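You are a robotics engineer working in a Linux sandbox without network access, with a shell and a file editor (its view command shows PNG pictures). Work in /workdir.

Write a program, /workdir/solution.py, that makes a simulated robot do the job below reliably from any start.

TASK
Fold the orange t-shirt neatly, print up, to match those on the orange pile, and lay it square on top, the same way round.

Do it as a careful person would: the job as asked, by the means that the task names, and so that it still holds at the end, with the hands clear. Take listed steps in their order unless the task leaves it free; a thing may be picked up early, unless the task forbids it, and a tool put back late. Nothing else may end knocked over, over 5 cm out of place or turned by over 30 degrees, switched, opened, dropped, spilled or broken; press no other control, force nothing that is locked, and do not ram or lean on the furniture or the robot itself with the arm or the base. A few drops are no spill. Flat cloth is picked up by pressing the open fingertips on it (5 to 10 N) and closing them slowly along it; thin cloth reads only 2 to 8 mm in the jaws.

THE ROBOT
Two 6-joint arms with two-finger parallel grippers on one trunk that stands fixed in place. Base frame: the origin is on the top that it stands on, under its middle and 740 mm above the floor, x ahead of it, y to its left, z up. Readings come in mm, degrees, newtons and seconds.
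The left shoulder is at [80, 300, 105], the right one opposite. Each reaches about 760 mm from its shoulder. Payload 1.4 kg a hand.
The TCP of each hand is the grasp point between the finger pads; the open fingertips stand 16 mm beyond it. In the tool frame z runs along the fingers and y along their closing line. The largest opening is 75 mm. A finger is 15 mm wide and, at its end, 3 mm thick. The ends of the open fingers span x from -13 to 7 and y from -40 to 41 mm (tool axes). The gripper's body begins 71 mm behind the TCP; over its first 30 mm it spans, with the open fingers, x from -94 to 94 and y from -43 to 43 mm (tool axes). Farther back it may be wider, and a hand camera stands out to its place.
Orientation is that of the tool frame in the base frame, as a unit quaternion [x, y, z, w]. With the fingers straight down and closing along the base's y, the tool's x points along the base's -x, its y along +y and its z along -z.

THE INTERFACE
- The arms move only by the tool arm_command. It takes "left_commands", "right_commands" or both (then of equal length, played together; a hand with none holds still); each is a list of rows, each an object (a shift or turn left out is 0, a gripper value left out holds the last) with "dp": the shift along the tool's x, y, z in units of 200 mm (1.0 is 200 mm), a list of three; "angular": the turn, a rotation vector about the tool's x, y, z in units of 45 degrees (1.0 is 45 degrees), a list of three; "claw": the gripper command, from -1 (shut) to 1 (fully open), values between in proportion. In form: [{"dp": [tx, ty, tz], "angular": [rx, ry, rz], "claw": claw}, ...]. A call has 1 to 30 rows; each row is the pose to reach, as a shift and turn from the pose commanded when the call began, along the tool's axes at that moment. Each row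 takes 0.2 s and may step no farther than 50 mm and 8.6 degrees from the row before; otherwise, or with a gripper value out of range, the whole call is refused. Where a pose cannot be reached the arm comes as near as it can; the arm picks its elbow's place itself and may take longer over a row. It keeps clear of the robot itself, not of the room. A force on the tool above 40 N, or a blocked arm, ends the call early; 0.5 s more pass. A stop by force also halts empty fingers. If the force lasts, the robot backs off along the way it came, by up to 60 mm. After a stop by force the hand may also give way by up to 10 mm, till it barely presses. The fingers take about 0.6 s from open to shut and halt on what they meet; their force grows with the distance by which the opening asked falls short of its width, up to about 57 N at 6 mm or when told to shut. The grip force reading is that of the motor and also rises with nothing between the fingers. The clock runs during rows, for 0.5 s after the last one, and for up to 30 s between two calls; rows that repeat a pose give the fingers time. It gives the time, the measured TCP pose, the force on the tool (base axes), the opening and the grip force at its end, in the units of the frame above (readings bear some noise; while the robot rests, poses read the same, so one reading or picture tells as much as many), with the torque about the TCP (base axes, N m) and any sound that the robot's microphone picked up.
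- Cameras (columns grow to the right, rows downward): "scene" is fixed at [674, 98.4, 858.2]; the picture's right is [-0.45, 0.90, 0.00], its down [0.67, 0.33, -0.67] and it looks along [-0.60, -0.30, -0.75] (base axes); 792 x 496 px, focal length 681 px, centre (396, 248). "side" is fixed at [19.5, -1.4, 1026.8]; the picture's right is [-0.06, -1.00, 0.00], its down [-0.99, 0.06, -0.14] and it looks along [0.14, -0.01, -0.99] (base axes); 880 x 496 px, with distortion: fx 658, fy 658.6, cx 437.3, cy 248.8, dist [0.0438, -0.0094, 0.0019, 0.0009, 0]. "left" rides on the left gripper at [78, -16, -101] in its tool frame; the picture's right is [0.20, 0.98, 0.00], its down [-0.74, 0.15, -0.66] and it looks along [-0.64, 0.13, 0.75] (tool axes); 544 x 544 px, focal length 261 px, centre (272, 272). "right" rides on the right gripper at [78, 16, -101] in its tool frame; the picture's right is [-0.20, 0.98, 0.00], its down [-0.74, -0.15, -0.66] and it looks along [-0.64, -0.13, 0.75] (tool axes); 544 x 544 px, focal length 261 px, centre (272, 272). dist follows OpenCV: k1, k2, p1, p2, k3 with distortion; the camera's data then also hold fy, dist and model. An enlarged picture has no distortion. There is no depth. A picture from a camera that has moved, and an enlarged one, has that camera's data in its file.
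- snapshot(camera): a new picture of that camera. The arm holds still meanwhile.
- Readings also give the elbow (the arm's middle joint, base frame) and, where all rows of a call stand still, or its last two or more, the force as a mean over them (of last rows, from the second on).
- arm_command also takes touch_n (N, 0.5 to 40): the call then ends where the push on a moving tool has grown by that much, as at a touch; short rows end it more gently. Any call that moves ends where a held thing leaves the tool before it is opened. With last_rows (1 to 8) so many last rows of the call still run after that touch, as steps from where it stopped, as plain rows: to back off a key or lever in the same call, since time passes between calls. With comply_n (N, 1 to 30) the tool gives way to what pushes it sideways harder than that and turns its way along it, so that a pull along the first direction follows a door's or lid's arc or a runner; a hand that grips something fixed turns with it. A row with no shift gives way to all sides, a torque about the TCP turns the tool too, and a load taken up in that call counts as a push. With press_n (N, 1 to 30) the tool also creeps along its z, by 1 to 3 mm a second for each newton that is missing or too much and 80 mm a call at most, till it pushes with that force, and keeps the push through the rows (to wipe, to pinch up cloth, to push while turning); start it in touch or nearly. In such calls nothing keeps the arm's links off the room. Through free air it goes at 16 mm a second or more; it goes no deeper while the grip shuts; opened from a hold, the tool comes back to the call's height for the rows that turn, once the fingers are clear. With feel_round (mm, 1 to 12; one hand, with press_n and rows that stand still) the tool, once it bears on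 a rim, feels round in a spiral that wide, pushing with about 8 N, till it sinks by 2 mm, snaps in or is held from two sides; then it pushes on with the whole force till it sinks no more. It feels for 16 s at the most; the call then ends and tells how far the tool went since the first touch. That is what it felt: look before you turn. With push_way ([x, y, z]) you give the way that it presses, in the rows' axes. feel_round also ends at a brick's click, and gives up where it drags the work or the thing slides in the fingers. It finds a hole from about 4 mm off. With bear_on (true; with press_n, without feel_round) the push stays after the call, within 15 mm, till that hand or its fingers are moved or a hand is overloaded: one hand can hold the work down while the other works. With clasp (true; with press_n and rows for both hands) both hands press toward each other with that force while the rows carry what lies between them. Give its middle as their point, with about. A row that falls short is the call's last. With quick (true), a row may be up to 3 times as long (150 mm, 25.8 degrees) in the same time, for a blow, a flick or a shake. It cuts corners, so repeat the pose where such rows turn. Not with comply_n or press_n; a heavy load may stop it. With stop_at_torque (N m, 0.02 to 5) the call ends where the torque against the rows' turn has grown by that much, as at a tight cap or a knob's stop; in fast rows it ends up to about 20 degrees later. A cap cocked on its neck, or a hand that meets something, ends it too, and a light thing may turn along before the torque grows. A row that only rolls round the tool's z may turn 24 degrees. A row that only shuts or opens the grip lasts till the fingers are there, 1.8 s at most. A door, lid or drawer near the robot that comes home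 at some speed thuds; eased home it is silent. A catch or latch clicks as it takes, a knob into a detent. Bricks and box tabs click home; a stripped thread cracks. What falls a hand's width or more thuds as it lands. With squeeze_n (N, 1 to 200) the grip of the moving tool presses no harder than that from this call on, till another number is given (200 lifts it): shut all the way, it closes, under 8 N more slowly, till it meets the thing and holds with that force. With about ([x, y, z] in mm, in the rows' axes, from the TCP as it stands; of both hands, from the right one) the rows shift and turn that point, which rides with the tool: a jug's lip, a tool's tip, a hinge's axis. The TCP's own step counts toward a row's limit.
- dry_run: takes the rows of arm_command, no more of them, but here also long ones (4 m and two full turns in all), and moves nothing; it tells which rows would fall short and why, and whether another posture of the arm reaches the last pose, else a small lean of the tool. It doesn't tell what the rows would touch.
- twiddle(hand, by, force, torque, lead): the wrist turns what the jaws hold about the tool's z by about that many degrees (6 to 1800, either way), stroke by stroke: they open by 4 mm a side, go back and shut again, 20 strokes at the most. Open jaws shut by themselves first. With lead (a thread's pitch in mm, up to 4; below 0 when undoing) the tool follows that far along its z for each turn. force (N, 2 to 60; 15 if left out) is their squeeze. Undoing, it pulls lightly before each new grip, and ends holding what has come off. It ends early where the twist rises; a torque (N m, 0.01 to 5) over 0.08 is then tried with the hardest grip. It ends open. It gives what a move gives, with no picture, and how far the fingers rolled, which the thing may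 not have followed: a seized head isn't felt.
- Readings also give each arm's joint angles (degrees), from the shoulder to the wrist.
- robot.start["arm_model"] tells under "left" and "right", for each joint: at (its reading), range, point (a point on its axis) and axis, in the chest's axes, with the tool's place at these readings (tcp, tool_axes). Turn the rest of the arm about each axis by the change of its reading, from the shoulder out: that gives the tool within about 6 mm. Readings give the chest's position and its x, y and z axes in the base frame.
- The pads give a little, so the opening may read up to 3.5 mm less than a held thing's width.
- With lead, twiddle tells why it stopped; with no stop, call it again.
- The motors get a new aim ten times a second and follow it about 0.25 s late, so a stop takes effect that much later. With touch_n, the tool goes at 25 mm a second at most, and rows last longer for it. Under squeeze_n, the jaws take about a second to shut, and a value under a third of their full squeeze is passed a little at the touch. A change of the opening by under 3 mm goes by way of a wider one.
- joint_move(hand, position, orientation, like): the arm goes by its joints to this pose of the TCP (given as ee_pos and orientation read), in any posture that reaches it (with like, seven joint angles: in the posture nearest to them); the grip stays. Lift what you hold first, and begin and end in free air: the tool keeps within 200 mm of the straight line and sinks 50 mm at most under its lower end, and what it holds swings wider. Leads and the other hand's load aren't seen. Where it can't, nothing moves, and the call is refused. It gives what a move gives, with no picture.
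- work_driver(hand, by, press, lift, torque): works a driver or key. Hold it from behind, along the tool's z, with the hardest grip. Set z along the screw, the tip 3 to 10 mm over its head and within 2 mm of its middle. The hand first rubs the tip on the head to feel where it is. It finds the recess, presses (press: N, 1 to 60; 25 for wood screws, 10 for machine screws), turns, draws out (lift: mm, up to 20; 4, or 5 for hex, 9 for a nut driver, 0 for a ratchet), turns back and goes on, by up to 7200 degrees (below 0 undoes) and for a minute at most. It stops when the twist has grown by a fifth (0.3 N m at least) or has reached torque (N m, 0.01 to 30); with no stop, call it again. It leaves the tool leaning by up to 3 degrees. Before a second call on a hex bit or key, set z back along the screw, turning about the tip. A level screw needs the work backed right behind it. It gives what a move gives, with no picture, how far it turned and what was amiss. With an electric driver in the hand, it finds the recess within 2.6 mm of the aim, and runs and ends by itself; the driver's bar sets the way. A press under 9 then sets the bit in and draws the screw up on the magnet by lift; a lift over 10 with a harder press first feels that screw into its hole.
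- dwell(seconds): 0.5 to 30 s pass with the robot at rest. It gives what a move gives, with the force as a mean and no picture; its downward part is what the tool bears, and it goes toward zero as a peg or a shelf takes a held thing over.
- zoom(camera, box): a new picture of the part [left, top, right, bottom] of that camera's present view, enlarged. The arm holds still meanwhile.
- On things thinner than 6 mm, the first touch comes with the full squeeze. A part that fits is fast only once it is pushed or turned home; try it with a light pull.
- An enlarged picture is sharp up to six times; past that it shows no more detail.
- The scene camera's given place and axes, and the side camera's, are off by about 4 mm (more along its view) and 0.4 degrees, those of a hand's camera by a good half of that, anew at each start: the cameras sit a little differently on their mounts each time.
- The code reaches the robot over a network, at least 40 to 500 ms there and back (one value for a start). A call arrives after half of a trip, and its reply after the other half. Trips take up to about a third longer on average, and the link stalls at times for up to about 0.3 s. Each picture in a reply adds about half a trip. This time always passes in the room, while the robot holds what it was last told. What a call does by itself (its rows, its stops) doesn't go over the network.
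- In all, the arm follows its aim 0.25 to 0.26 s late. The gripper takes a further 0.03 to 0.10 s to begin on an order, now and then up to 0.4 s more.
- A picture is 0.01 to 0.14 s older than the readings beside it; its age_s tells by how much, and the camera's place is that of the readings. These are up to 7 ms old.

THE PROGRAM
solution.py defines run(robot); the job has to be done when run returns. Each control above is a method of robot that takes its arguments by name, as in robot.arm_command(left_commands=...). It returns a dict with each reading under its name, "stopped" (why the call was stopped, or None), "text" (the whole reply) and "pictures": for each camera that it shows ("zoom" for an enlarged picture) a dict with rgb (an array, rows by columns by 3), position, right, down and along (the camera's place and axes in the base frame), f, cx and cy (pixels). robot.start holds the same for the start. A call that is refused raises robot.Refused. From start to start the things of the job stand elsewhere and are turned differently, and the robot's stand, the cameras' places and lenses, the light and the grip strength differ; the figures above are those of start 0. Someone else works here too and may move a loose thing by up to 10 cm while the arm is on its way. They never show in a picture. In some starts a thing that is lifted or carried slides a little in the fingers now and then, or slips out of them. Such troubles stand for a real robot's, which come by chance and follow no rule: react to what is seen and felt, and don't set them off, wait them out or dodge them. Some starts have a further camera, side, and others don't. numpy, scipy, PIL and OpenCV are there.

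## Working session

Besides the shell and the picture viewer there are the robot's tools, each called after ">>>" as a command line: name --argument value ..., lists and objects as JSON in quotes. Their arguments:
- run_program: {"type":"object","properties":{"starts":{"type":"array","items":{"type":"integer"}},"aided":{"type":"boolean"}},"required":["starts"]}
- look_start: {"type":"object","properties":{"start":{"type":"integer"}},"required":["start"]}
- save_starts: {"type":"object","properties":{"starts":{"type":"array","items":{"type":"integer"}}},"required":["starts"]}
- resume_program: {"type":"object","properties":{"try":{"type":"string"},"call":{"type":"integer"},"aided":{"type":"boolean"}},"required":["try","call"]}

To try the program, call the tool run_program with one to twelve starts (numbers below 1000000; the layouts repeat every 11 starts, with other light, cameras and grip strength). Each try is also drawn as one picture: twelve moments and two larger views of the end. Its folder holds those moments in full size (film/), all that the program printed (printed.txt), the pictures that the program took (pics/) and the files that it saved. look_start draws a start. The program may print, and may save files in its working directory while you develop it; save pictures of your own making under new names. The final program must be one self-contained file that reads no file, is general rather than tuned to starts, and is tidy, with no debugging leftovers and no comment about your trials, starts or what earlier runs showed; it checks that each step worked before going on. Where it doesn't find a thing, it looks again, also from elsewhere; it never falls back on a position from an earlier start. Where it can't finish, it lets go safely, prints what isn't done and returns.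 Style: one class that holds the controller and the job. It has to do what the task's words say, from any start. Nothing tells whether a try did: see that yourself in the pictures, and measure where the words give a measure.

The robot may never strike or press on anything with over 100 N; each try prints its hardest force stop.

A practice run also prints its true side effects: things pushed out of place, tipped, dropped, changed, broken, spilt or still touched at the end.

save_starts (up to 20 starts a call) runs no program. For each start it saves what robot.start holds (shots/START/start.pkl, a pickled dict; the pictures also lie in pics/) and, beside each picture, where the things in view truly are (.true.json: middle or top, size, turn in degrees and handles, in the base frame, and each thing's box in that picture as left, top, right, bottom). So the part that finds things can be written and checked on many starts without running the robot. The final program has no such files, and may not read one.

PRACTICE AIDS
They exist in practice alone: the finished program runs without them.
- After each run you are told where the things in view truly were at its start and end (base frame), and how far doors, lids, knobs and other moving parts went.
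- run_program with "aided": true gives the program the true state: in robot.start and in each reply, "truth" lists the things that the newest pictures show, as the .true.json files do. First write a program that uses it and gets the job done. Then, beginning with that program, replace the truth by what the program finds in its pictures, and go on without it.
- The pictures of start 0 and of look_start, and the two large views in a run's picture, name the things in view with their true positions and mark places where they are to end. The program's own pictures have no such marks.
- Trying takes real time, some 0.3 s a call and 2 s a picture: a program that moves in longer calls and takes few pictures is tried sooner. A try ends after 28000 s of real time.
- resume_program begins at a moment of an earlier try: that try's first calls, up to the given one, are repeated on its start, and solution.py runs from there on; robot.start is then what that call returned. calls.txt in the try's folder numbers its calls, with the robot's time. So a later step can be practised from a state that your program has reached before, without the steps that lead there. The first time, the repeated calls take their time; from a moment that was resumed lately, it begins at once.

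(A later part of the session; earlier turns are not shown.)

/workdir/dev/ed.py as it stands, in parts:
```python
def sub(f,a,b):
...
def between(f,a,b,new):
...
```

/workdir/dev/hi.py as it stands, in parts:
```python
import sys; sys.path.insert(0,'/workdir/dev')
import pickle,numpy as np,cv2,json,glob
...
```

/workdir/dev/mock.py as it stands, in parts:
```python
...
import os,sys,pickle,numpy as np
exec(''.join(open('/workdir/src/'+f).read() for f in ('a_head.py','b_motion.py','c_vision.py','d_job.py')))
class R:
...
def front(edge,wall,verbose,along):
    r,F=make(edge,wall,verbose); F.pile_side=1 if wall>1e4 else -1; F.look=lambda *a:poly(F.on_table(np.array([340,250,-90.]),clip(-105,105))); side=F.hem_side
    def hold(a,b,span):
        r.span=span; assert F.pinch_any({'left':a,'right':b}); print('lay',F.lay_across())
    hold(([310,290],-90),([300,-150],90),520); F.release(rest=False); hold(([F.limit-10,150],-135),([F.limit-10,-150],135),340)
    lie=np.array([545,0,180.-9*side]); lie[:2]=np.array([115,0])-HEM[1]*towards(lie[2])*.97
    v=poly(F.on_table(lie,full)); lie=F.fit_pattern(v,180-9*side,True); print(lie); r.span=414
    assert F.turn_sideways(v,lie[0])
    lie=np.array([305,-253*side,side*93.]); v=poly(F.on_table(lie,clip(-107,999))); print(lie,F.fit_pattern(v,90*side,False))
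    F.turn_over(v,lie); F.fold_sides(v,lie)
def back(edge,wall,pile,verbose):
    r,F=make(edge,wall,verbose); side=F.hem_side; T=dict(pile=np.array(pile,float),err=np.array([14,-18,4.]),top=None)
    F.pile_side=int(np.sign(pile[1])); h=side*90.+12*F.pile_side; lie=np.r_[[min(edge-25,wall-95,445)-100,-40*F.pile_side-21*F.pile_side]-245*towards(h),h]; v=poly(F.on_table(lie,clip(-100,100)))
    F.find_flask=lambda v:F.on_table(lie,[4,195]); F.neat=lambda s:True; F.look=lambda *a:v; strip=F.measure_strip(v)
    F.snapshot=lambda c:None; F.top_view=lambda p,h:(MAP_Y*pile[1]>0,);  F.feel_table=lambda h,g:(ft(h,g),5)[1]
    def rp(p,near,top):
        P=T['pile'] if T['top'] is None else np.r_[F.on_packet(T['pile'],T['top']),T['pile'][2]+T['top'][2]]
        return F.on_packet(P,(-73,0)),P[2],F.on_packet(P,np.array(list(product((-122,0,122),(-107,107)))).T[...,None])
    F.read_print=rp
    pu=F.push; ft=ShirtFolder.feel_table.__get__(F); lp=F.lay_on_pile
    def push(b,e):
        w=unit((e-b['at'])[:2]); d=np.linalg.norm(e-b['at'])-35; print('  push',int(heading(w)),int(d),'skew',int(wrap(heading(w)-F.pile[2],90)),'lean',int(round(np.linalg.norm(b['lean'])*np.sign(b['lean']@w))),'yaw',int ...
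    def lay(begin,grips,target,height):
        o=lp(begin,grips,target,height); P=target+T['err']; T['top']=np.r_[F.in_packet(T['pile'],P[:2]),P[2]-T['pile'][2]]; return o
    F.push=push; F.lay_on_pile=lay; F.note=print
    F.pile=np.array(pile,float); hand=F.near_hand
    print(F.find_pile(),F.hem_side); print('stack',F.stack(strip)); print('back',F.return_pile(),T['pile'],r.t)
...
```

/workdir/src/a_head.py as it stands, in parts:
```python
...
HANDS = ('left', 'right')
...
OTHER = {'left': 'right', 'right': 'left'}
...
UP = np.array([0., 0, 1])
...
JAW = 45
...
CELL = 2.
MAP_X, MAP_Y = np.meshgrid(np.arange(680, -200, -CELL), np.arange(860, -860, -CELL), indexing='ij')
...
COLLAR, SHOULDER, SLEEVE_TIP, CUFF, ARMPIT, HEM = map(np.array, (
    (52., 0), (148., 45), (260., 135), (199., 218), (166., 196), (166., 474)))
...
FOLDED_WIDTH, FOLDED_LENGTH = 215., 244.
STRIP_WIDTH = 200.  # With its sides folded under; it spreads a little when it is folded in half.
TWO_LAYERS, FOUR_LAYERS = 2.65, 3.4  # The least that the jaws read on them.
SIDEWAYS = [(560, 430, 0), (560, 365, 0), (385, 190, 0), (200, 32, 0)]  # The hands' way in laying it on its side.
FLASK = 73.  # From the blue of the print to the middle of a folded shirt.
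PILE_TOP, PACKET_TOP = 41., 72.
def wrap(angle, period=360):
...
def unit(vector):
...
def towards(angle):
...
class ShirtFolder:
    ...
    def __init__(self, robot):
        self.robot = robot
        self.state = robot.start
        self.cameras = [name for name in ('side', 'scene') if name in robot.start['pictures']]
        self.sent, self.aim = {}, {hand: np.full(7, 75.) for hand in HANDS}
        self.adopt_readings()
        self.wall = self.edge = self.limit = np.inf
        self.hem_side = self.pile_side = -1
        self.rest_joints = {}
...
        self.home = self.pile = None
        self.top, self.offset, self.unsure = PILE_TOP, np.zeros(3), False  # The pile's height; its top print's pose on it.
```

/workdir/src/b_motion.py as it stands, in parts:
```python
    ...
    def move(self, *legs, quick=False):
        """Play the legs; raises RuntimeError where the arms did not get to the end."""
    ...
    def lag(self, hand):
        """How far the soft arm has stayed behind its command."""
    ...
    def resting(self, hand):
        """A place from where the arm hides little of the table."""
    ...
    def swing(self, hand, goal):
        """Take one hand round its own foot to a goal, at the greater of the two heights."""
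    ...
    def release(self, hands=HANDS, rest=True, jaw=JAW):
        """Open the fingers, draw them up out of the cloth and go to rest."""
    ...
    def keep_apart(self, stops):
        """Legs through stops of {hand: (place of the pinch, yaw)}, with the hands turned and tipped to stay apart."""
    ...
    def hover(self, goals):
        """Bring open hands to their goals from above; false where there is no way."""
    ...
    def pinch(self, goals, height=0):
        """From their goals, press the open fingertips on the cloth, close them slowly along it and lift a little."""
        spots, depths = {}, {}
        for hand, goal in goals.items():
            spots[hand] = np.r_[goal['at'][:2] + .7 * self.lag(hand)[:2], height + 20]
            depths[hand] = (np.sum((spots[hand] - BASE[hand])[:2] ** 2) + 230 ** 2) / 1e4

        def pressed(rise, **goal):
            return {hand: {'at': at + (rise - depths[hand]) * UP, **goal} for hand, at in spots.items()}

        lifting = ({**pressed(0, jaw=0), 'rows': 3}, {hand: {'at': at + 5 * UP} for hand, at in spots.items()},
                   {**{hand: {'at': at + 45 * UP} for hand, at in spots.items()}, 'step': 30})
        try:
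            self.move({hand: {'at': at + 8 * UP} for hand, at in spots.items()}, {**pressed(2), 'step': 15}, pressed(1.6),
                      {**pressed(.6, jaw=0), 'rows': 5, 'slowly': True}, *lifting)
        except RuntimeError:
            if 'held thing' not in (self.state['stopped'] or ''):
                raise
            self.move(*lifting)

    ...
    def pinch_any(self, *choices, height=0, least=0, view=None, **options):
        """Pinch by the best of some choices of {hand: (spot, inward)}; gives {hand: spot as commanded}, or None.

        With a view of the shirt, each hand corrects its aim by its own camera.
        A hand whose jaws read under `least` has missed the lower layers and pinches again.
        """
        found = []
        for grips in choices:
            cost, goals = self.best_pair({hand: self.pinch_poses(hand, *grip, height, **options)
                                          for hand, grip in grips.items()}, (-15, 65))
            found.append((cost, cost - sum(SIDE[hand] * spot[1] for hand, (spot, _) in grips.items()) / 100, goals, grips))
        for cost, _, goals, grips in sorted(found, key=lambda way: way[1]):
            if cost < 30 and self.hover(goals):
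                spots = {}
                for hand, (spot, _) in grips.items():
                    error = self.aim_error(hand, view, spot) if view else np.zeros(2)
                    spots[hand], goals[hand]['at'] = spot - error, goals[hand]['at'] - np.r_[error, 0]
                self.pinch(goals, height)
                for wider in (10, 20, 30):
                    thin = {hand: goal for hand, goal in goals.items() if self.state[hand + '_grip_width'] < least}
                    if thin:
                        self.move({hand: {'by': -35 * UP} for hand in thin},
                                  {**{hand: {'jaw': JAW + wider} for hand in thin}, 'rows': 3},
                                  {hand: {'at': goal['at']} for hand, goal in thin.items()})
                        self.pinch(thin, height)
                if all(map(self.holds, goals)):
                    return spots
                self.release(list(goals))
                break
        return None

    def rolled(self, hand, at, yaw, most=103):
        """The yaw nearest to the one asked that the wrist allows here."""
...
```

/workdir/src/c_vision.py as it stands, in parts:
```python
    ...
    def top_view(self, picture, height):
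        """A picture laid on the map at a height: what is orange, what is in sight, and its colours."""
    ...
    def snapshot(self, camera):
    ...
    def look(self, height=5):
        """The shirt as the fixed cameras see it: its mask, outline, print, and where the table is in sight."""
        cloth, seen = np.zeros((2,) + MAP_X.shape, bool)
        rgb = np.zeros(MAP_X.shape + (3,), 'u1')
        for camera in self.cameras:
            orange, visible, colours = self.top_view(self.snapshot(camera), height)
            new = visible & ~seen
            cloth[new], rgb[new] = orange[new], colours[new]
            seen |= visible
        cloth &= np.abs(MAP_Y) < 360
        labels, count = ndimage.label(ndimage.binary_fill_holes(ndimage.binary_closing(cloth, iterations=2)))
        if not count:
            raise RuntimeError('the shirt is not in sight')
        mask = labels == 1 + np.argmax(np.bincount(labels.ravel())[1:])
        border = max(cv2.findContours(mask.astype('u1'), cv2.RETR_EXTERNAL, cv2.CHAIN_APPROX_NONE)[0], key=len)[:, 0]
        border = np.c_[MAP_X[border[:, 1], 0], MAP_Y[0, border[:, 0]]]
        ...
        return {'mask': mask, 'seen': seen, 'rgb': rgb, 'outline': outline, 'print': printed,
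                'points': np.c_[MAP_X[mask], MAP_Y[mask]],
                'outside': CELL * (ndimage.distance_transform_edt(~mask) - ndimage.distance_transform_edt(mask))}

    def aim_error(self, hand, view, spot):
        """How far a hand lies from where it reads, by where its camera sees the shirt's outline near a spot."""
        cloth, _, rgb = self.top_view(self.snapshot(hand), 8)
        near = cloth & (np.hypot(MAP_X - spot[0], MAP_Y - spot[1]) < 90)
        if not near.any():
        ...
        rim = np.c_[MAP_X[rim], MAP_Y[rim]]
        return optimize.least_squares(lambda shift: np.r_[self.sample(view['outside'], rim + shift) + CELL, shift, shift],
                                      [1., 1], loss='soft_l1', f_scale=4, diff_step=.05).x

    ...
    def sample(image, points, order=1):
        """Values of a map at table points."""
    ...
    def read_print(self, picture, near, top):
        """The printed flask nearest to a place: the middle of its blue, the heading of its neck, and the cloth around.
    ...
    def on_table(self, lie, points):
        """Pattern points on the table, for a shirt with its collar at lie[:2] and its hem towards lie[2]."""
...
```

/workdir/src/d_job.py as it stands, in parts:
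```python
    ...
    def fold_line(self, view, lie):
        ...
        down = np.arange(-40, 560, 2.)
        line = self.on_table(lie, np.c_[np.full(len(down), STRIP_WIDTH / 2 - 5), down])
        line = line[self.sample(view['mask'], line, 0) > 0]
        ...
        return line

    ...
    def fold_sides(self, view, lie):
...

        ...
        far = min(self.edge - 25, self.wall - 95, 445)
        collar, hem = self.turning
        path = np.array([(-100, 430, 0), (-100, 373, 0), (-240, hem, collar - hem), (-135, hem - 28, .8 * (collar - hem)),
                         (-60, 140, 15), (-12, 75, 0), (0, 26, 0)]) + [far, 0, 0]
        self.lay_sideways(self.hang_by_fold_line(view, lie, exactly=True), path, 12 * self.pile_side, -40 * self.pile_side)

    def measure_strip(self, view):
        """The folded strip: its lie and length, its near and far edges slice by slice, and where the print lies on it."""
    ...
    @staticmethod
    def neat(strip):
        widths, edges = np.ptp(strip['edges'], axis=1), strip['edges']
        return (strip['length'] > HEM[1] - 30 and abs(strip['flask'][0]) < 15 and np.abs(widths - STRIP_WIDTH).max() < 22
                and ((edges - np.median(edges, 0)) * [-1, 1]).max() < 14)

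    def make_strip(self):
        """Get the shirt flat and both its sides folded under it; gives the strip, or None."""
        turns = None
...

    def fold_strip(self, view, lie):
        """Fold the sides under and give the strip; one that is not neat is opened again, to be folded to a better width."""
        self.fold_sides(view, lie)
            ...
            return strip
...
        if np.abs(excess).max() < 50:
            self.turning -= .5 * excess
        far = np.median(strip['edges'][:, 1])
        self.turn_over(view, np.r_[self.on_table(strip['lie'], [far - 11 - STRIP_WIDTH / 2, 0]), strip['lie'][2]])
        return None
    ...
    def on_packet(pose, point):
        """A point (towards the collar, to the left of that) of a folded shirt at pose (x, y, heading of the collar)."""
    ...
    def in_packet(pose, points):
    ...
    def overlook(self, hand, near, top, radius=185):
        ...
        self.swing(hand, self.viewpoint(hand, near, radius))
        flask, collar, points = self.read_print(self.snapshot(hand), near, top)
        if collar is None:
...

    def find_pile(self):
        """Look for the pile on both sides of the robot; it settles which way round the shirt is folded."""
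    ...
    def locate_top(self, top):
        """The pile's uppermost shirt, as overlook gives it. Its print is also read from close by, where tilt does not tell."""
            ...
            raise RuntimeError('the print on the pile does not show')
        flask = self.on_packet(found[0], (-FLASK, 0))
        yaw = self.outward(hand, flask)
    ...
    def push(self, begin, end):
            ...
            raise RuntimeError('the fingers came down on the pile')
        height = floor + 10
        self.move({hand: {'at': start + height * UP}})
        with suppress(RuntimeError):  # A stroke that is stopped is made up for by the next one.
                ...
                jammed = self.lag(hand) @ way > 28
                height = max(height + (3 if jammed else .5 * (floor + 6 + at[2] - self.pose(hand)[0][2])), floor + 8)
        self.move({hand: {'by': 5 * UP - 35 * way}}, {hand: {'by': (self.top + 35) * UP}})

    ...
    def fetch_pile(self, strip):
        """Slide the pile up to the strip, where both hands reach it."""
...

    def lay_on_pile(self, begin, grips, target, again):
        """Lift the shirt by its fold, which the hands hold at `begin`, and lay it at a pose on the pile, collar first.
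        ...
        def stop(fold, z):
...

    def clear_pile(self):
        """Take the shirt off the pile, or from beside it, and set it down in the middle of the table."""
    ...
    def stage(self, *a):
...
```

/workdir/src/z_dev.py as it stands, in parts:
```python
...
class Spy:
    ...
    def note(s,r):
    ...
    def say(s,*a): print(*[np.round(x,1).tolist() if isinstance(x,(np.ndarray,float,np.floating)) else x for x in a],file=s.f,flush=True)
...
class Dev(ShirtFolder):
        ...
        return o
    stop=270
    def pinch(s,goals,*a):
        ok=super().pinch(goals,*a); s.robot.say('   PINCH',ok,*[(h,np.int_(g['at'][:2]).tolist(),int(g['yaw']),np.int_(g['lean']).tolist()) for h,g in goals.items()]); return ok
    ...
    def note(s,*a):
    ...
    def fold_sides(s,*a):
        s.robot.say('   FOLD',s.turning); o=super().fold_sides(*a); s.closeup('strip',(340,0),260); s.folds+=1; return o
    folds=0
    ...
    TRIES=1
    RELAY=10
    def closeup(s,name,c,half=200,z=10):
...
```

View /workdir/v/m.jpg

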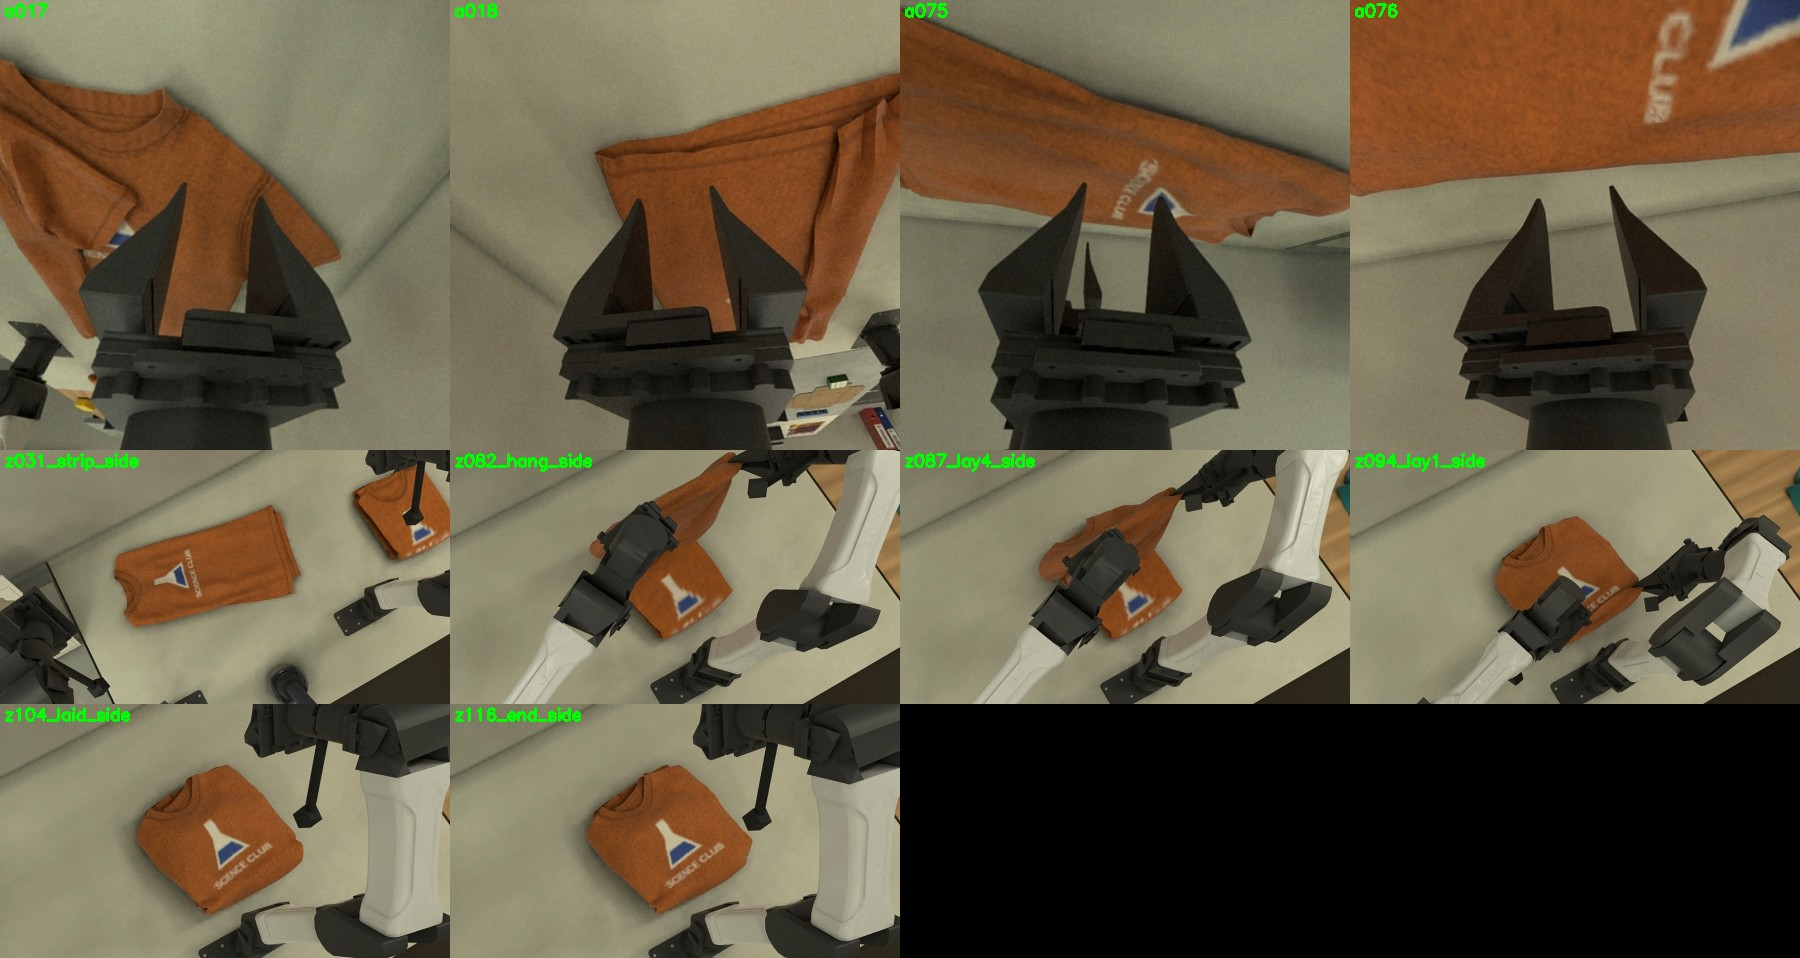

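```bash
cd /workdir; cat > /tmp/e10.py <<'EOF'
import sys; sys.path.insert(0,'/workdir/dev')
from ed import *
sub('a_head.py',"STRIP_WIDTH = 200.  # With its sides folded under; it spreads a little when it is folded in half.\n","STRIP_WIDTH = 210.  # With its sides folded under; it spreads a little when it is folded in half.\n")
sub('a_head.py',"FLASK = 73.  # From the blue of the print to the middle of a folded shirt.","FLASK = np.array([-73., 5])  # The blue of the print on a shirt of the pile, as (towards the collar, left).")
sub('a_head.py',"        self.turning = np.array([228., 196])  # The heights at which the hands turn back in folding the sides.\n","")
sub('b_motion.py',"np.r_[goal['at'][:2] + .7 * self.lag(hand)[:2], height + 20]","np.r_[goal['at'][:2], height + 20]")
sub('b_motion.py',"gives {hand: spot as commanded}, or None.","gives {hand: its error of aim}, or None.")
sub('b_motion.py',"""                spots = {}
                for hand, (spot, _) in grips.items():
                    error = self.aim_error(hand, view, spot) if view else np.zeros(2)
                    spots[hand], goals[hand]['at'] = spot - error, goals[hand]['at'] - np.r_[error, 0]
                self.pinch(goals, height)
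""","""                errors = {hand: self.aim_error(hand, view, spot) if view else np.zeros(2) for hand, (spot, _) in grips.items()}
                goals = {hand: {**goal, 'at': goal['at'] - np.r_[errors[hand], 0]} for hand, goal in goals.items()}
                self.pinch(goals, height)
""")
sub('b_motion.py',"                    return spots\n","                    return errors\n")
sub('c_vision.py',"'points': np.c_[MAP_X[mask], MAP_Y[mask]],\n","'points': np.c_[MAP_X[mask], MAP_Y[mask]], 'height': height,\n")
sub('c_vision.py',"        cloth, _, rgb = self.top_view(self.snapshot(hand), 8)\n","        picture = self.snapshot(hand)\n        cloth, _, rgb = self.top_view(picture, view['height'])\n")
sub('c_vision.py',"""        return optimize.least_squares(lambda shift: np.r_[self.sample(view['outside'], rim + shift) + CELL, shift, shift],
""","""        ray = picture['position'] - np.r_[spot, view['height']]
        bulge = view['height'] * (np.linalg.norm(ray) / ray[2] - 1) - CELL  # A round edge seen aslant seems wider.
        return optimize.least_squares(lambda shift: np.r_[self.sample(view['outside'], rim + shift) - bulge, shift, shift],
""")
sub('d_job.py',"STRIP_WIDTH / 2 - 5), down]","STRIP_WIDTH / 2 - 7), down]")
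sub('d_job.py',"""        collar, hem = self.turning
        path = np.array([(-100, 430, 0), (-100, 373, 0), (-240, hem, collar - hem), (-135, hem - 28, .8 * (collar - hem)),
                         (-60, 140, 15), (-12, 75, 0), (0, 26, 0)]) + [far, 0, 0]
""","""        path = np.array([(-97, 430, 0), (-97, 373, 0), (-240, 196, 32), (-135, 148, 40), (-60, 102, 40), (-12, 54, 18),
                         (0, 26, 0)]) + [far, 0, 0]
""")
sub('d_job.py',"""        excess = np.median(np.ptp(strip['edges'], axis=1)[np.r_[:8, -8:0]].reshape(2, 8), 1) - STRIP_WIDTH
        if np.abs(excess).max() < 50:
            self.turning -= .5 * excess
""","")
sub('d_job.py',"one that is not neat is opened again, to be folded to a better width.","one that is not neat is opened again.")
sub('d_job.py',"[far - 11 - STRIP_WIDTH / 2, 0]","[far - 9 - STRIP_WIDTH / 2, 0]")
between('d_job.py',"    def neat(strip):","    def make_strip(",'''    def neat(strip):
        """Whether the strip will give a neat shirt. Its hem end counts less, since that settles as it hangs."""
        upper, widths = strip['edges'][:22], np.ptp(strip['edges'], axis=1)
        return (strip['length'] > HEM[1] - 30 and abs(strip['flask'][0]) < 15 and widths.max() < STRIP_WIDTH + 50
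                and np.abs(widths[:22] - STRIP_WIDTH).max() < 22 and ((upper - np.median(upper, 0)) * [-1, 1]).max() < 12)

''')
between('d_job.py',"        flask, collar, points = self.read_print(self.snapshot(hand), near, top)","    def find_pile(",'''        picture = self.snapshot(hand)
        flask, collar, points = self.read_print(picture, near, top)
        if collar is None:
            return None
        pose, eye = np.r_[self.on_packet(np.r_[flask, collar], -FLASK), collar], np.asarray(picture['position'])
        return pose, self.in_packet(pose, points + (points - eye[:2]) * 14 / (eye[2] - top))  # The outline lies lower.

''')
sub('d_job.py',"self.on_packet(found[0], (-FLASK, 0))","self.on_packet(found[0], FLASK)")
sub('d_job.py',"height = floor + 10\n","height = floor + 13\n")
sub('d_job.py',"floor + 8)\n","floor + 9)\n")
sub('d_job.py',"(floor + 6 + at[2]","(floor + 7 + at[2]")
between('d_job.py',"    def lay_on_pile(","    def clear_pile(",'''    def stop(self, fold, z, grips, yaws):
        """The hands' (place, yaw) for holding the shirt with its fold's middle and its collar's heading at `fold`."""
        tips = {hand: np.r_[self.on_packet(fold, grips[hand]), z] for hand in HANDS}
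        return {hand: (tip, self.rolled(hand, tip, yaws[hand] + fold[2])) for hand, tip in tips.items()}

    def lay_on_pile(self, begin, held, target, grips, again):
        """Lift the shirt by its fold and lay it on the pile, collar first; gives the hands' last goals.

        `begin` and `target` are the fold's middle and the collar's heading; `held` and `grips` the hands' places from there.
        """
        yaws = {hand: self.aim[hand][3] - begin[2] for hand in HANDS}
        target = np.r_[target[:2], begin[2] + wrap(target[2] - begin[2])]
        folds = [np.r_[self.on_packet(target, (back, 0)), target[2]] for back, _ in ARC]
        laying = [self.stop(fold, PILE_TOP + z, grips, yaws) for fold, (_, z) in zip(folds, ARC)]
        if again:
            lifting = laying[:0:-1]
        else:
            lifting = [self.stop(begin, z, held, yaws) for z in (100, 150, 200, 250)]
            lifting += [self.stop(begin + k * (folds[0] - begin), PILE_TOP + ARC[0][1] + 8,
                                  {hand: held[hand] + k * (grips[hand] - held[hand]) for hand in HANDS}, yaws)
                        for k in np.arange(0, 1, .1)]
        legs = self.keep_apart(lifting + laying)
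        self.move(*({**leg, 'step': 25} for leg in legs[:len(lifting) + 1]))
        self.stage('hang', self.pile)
        near, far, along = self.near_hand, OTHER[self.near_hand], np.r_[towards(target[2] + 90), 0]
        for leg in legs[len(lifting) + 1:] + legs[-1:]:
            lags = {hand: self.lag(hand) for hand in HANDS}
            lags[far] += (lags[near] - lags[far]) @ along * along  # Along the fold one hand leads, the other keeps it taut.
            self.move({**{hand: {**leg[hand], 'at': leg[hand]['at'] + .8 * lags[hand]} for hand in HANDS}, 'step': 25})
            if leg is legs[-5]:
                self.stage('lay4', self.pile)
            if not all(map(self.holds, HANDS)):
                raise RuntimeError('the shirt slipped from a hand')
        self.stage('lay1', self.pile)
        self.release(jaw=28)
        return legs[-1]

    def sight_pile(self):
        """For each fixed camera that shows the pile's print, how far that lies from where the near hand found it."""
        expected, shifts = self.on_packet(self.pile, FLASK), []
        for camera in self.cameras:
            flask, collar, _ = self.read_print(self.snapshot(camera), expected, PILE_TOP)
            if collar is not None and np.linalg.norm(flask - expected) < 45 and abs(wrap(collar - self.pile[2])) < 8:
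                shifts.append(flask - expected)
        return shifts

    def misfit(self, strip):
        """How the folded shirt lies on the pile: the shift and turn that it is off by, and its worst measure in mm."""
        seen, points = self.locate_top(PACKET_TOP)
        self.swing(self.near_hand, self.resting(self.near_hand))
        self.top, self.offset = PACKET_TOP, np.r_[self.in_packet(self.pile, seen[:2]), wrap(seen[2] - self.pile[2])]
        size = np.array([FOLDED_LENGTH, FOLDED_WIDTH]) / 2
        outline = np.percentile(self.in_packet(self.pile, self.on_packet(seen, points.T[..., None])), [.2, 99.8], axis=0)
        over = outline * [[-1], [1]] - size
        flask = self.in_packet(self.pile, self.on_packet(seen, FLASK))
        flask -= [size[0] - strip['flask'][1], self.hem_side * strip['flask'][0]]
        shift = (flask + over[1] - over[0]) / 2
        worst = max(over.max(), .8 * np.abs(flask).max(), 2 * abs(self.offset[2]), over.sum(0).max() - 8)
        self.note('laid', self.offset, 'flask', flask, 'over', over, worst)
        return np.r_[shift, self.offset[2] / 2], worst

    def stack(self, strip):
        """Fold the strip in half onto the pile, and lay it again where it is off; true where it lies square."""
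        self.fetch_pile(strip)
        view, shifts = self.look(10), self.sight_pile()
        strip = self.measure_strip(view)
        if not self.neat(strip):
            raise RuntimeError('the folded sides have come open')
        lie, edges, far = strip['lie'], strip['edges'][17:22].mean(0), OTHER[self.near_hand]
        begin = np.r_[self.on_table(lie, (edges.mean(), FOLDED_LENGTH + 2)), lie[2] + 180]
        grips = {hand: np.array([0, self.hem_side * way * max(np.ptp(edges) / 2 - 22, 82)])
                 for hand, way in ((far, -1), (self.near_hand, 1))}
        errors = self.pinch_any({hand: (self.on_packet(begin, grip), lie[2] + 90) for hand, grip in grips.items()},
                                play=13, least=FOUR_LAYERS, view=view)
        if not errors:
            raise RuntimeError('the middle could not be pinched')
        held = {hand: grip - self.in_packet(begin, begin[:2] + errors[hand]) for hand, grip in grips.items()}
        shift = (shifts or self.sight_pile() or [0])[0] - errors[far]
        grips[far] = grips[far] + 12 * unit(grips[far]) + self.in_packet(self.pile, self.pile[:2] + shift)
        target = np.r_[self.on_packet(self.pile, (6 - FOLDED_LENGTH / 2, 0)), self.pile[2]]
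        for count in range(3):
            goals = self.lay_on_pile(begin, held, target, grips, count > 0)
            off, worst = self.misfit(strip)
            if worst < self.RELAY or worst > 60 or count == 2:
                break
            self.pinch_fold(goals)
            begin = np.r_[target[:2], begin[2] + wrap(target[2] - begin[2])]
            target = np.r_[self.on_packet(target, -off), target[2] - off[2]]
        return worst < 24

    RELAY = 20

    def pinch_fold(self, goals):
        """Take the folded shirt on the pile again where the hands let go of it."""
        if not self.hover({hand: {**goal, 'at': goal['at'] + 55 * UP, 'jaw': JAW} for hand, goal in goals.items()}):
            raise RuntimeError('the hands cannot get back to the fold')
        self.pinch({hand: {'at': goal['at'] + np.r_[10 * towards(self.pile[2]), 0]} for hand, goal in goals.items()}, PILE_TOP)
        if not all(map(self.holds, HANDS)):
            raise RuntimeError('the fold could not be pinched')

''')
sub('a_head.py',"FLASK = np","ARC = [(185, 270), (185, 248), (185, 222), (150, 194), (112, 160), (72, 118), (35, 72), (0, 24)]  # Onto the pile.\nFLASK = np")
sub('z_dev.py',"s.robot.say('   FOLD',s.turning)","s.robot.say('   FOLD')")
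sub('z_dev.py',"    stop=270\n","    limit_t=270\n")
s=open('/workdir/src/z_dev.py').read().replace('s.stop','s.limit_t').replace("RELAY=10","RELAY=5"); open('/workdir/src/z_dev.py','w').write(s)
between('../dev/mock.py',"    def lay(begin","    F.push=push","""    def lay(begin,held,target,grips,again):
        o=lp(begin,held,target,grips,again); P=np.r_[F.on_packet(target,(116,0)),target[2]]+T['err']; T['top']=np.r_[F.in_packet(T['pile'],P[:2]),P[2]-T['pile'][2]]; return o
""")
sub('../dev/mock.py',"F.on_packet(P,(-73,0))","F.on_packet(P,FLASK)")
sub('../dev/mock.py',"F.snapshot=lambda c:None;","F.snapshot=lambda c:dict(position=np.array([0,0,1e5]));")
sub('../dev/mock.py',"clip(-100,100)","clip(-105,105)")
EOF
python3 /tmp/e10.py; python3 dev/mock.py f | grep -v '^  ' | grep -E "ERR|Error|==" ; python3 dev/mock.py b | grep -v "push\|True\|feel\|swing" | cut -c1-200; cat src/{a_head,b_motion,c_vision,d_job,z_dev}.py > solution.py
```

```text
== (600, 600) 0
== (550, 550) 0
== (450, inf) 0
== (497, inf) 0
== 0 (450, inf, (205, 520, 180))
  travel 11 gap 22@9 low 63 bad [0, 0] ([402, -52, 70], 24) ([236, -87, 69], 35) ('cam', [284, -42, 197], 'rail', [267, -84, 242])
  pinch 16 gap 22@9 low 24 bad [0, 0] ([402, -52, 65], 24) ([236, -87, 64], 35) ('cam', [289, -81, 49], 'fin', [231, -87, 35])
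laid [-14.  18.   4.] flask [-21.2  21.8] over [[ 21.1 -10.3]
 [ -7.   25.6]] 25.636262952582143
laid [ 10.6 -14.9   2. ] flask [ 3.4 -8.5] over [[ -6.9  18.6]
 [ 14.1 -11.3]] 18.63594423919797
== 1 (550, 550, (106, -549, 30))
  travel 11 gap 23@9 low 63 bad [0, 0] ([252, 71, 69], 34) ([418, 36, 69], 25) ('rail', [278, 70, 242], 'cam', [298, 28, 197])
  pinch 16 gap 22@4 low 23 bad [0, 0] ([252, 71, 64], 34) ([418, 36, 64], 25) ('fin', [247, 72, 35], 'cam', [305, 66, 50])
laid [  3.1 -22.6   4. ] flask [ -4.  -18.6] over [[  3.9  30.3]
 [ 10.2 -15. ]] 30.341864886707242
  travel 19 gap 50@19 low 63 bad [1, 0] ([184, -347, 125], 63) ([267, -512, 130], 24) 
laid [1.9 5.3 2. ] flask [-5.2 11.9] over [[ 1.7 -1.6]
 [ 5.5  8.9]] 9.48037649229672
== 2 (600, 600, (123, -561, 3))
  travel 11 gap 23@9 low 63 bad [0, 0] ([252, 71, 69], 34) ([418, 36, 69], 24) ('rail', [278, 70, 242], 'cam', [298, 28, 197])
  pinch 16 gap 22@4 low 23 bad [0, 0] ([252, 71, 64], 34) ([418, 36, 64], 24) ('fin', [247, 72, 35], 'cam', [305, 66, 50])
laid [ 13.  -18.7   4. ] flask [  5.9 -14.8] over [[ -6.   26.4]
 [ 20.1 -11.1]] 26.44119974978105
  travel 17 gap 58@17 low 63 bad [2, 0] ([192, -242, 129], 39) ([199, -431, 131], 17) 
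laid [-3.1  3.4  2. ] flask [-10.2   9.9] over [[6.6 0.3]
 [0.6 7. ]] 8.137240557843336
== 3 (600, 600, (192, -582, -13))
  travel 11 gap 23@9 low 63 bad [0, 0] ([252, 71, 69], 34) ([418, 36, 69], 24) ('rail', [278, 70, 242], 'cam', [298, 28, 197])
  pinch 16 gap 22@4 low 23 bad [0, 0] ([252, 71, 64], 34) ([418, 36, 64], 24) ('fin', [247, 72, 35], 'cam', [305, 66, 50])
laid [ 17.7 -14.4   4. ] flask [ 10.5 -10.4] over [[-10.7  22.1]
 [ 24.8  -6.7]] 24.780350161911798
ERR ket(target,(116,0)),target[2]]+T['err']; T['top']=np.r_[F.in_packet(T['pile'],P[:2]),P[2]-T['pile'][2]]; return o
  File "<string>", line 1190, in lay_on_pile
  File "<string>", line 275, in release
  File "<string>", line 202, in move
  File "<string>", line 176, in plan
  File "<string>", line 157, in postures
RuntimeError: the right hand cannot reach [ 152. -356.  132. -100.   10.   15.   28.]

== 4 (497, inf, (271, 509, 182))
  travel 13 gap 22@10 low 63 bad [0, 0] ([422, -52, 70], 24) ([256, -87, 69], 35) ('cam', [301, -44, 193], 'rail', [280, -82, 240])
  pinch 16 gap 22@9 low 23 bad [0, 0] ([422, -52, 65], 24) ([256, -87, 64], 35) ('cam', [309, -81, 47], 'fin', [251, -87, 34])
laid [-13.4  18.5   4. ] flask [-20.5  22.3] over [[ 20.4 -10.8]
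 [ -6.4  26.1]] 26.116425198881785
laid [ 10.2 -15.2   2. ] flask [ 3.1 -8.8] over [[ -6.6  18.9]
 [ 13.8 -11.5]] 18.874858888475586
== 5 (600, 600, (187, -554, 31))
  travel 11 gap 23@9 low 63 bad [0, 0] ([252, 71, 69], 34) ([418, 36, 69], 24) ('rail', [278, 70, 242], 'cam', [298, 28, 197])
  pinch 16 gap 22@5 low 23 bad [0, 0] ([252, 71, 64], 34) ([418, 36, 64], 24) ('fin', [247, 72, 34], 'cam', [305, 66, 49])
laid [  2.7 -22.6   4. ] flask [ -4.4 -18.7] over [[  4.3  30.4]
 [  9.8 -15. ]] 30.393793655951043
laid [2.1 5.4 2. ] flask [-5.  11.9] over [[ 1.5 -1.6]
 [ 5.7  9. ]] 9.501484630388267
== 6 (600, 600, (207, -536, 16))
  travel 11 gap 23@9 low 63 bad [0, 0] ([252, 71, 69], 34) ([418, 36, 69], 24) ('rail', [278, 70, 242], 'cam', [298, 28, 197])
  pinch 16 gap 22@4 low 23 bad [0, 0] ([252, 71, 64], 34) ([418, 36, 64], 24) ('fin', [247, 72, 35], 'cam', [305, 66, 50])
laid [  8.5 -21.2   4. ] flask [  1.3 -17.2] over [[ -1.5  28.9]
 [ 15.6 -13.5]] 28.906817410271486
laid [-0.8  4.6  2. ] flask [-7.9 11.1] over [[ 4.3 -0.9]
 [ 2.9  8.2]] 8.903068015064893
== 7 (600, 600, (240, -520, -1))
  travel 11 gap 23@9 low 63 bad [0, 0] ([252, 71, 69], 34) ([418, 36, 69], 24) ('rail', [278, 70, 242], 'cam', [298, 28, 197])
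  pinch 16 gap 22@11 low 23 bad [0, 0] ([252, 71, 64], 34) ([418, 36, 64], 24) ('fin', [247, 72, 33], 'cam', [305, 66, 48])
laid [ 14.3 -17.8   4. ] flask [  7.2 -13.8] over [[ -7.3  25.5]
 [ 21.4 -10.1]] 25.482378503474365
laid [-3.7  2.9  2. ] flask [-10.8   9.4] over [[ 7.3  0.8]
 [-0.   6.5]] 8.649455064827476
== 8 (600, 600, (176, -505, 17))
  travel 11 gap 23@9 low 63 bad [0, 0] ([252, 71, 69], 34) ([418, 36, 69], 25) ('rail', [278, 70, 242], 'cam', [298, 28, 197])
  pinch 16 gap 22@5 low 23 bad [0, 0] ([252, 71, 64], 34) ([418, 36, 64], 25) ('fin', [247, 72, 34], 'cam', [305, 66, 49])
laid [  8.1 -21.3   4. ] flask [  1.  -17.4] over [[ -1.1  29.1]
 [ 15.2 -13.7]] 29.05241485916673
laid [-0.6  4.7  2. ] flask [-7.7 11.2] over [[ 4.2 -1. ]
 [ 3.   8.3]] 8.961523588131035
== 9 (600, 600, (111, -567, -20))
  travel 11 gap 23@9 low 63 bad [0, 0] ([252, 71, 69], 34) ([418, 36, 69], 24) ('rail', [278, 70, 242], 'cam', [298, 28, 197])
  pinch 16 gap 22@5 low 23 bad [0, 0] ([252, 71, 64], 34) ([418, 36, 64], 24) ('fin', [247, 72, 34], 'cam', [305, 66, 49])
laid [ 19.3 -12.1   4. ] flask [12.2 -8.2] over [[-12.3  19.8]
 [ 26.4  -4.5]] 26.407685573884862
ERR ket(target,(116,0)),target[2]]+T['err']; T['top']=np.r_[F.in_packet(T['pile'],P[:2]),P[2]-T['pile'][2]]; return o
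  File "<string>", line 1190, in lay_on_pile
  File "<string>", line 275, in release
  File "<string>", line 202, in move
  File "<string>", line 176, in plan
  File "<string>", line 157, in postures
RuntimeError: the right hand cannot reach [ 150. -358.  123. -107.   15.   18.   28.]

== 10 (600, 600, (180, -536, 30))
  travel 11 gap 23@9 low 63 bad [0, 0] ([252, 71, 69], 34) ([418, 36, 69], 24) ('rail', [278, 70, 242], 'cam', [298, 28, 197])
  pinch 16 gap 22@5 low 23 bad [0, 0] ([252, 71, 64], 34) ([418, 36, 64], 24) ('fin', [247, 72, 34], 'cam', [305, 66, 49])
laid [  3.1 -22.6   4. ] flask [ -4.  -18.6] over [[  3.9  30.3]
 [ 10.2 -15. ]] 30.3426458184465
laid [1.9 5.3 2. ] flask [-5.2 11.9] over [[ 1.7 -1.6]
 [ 5.5  8.9]] 9.481001237688178
```

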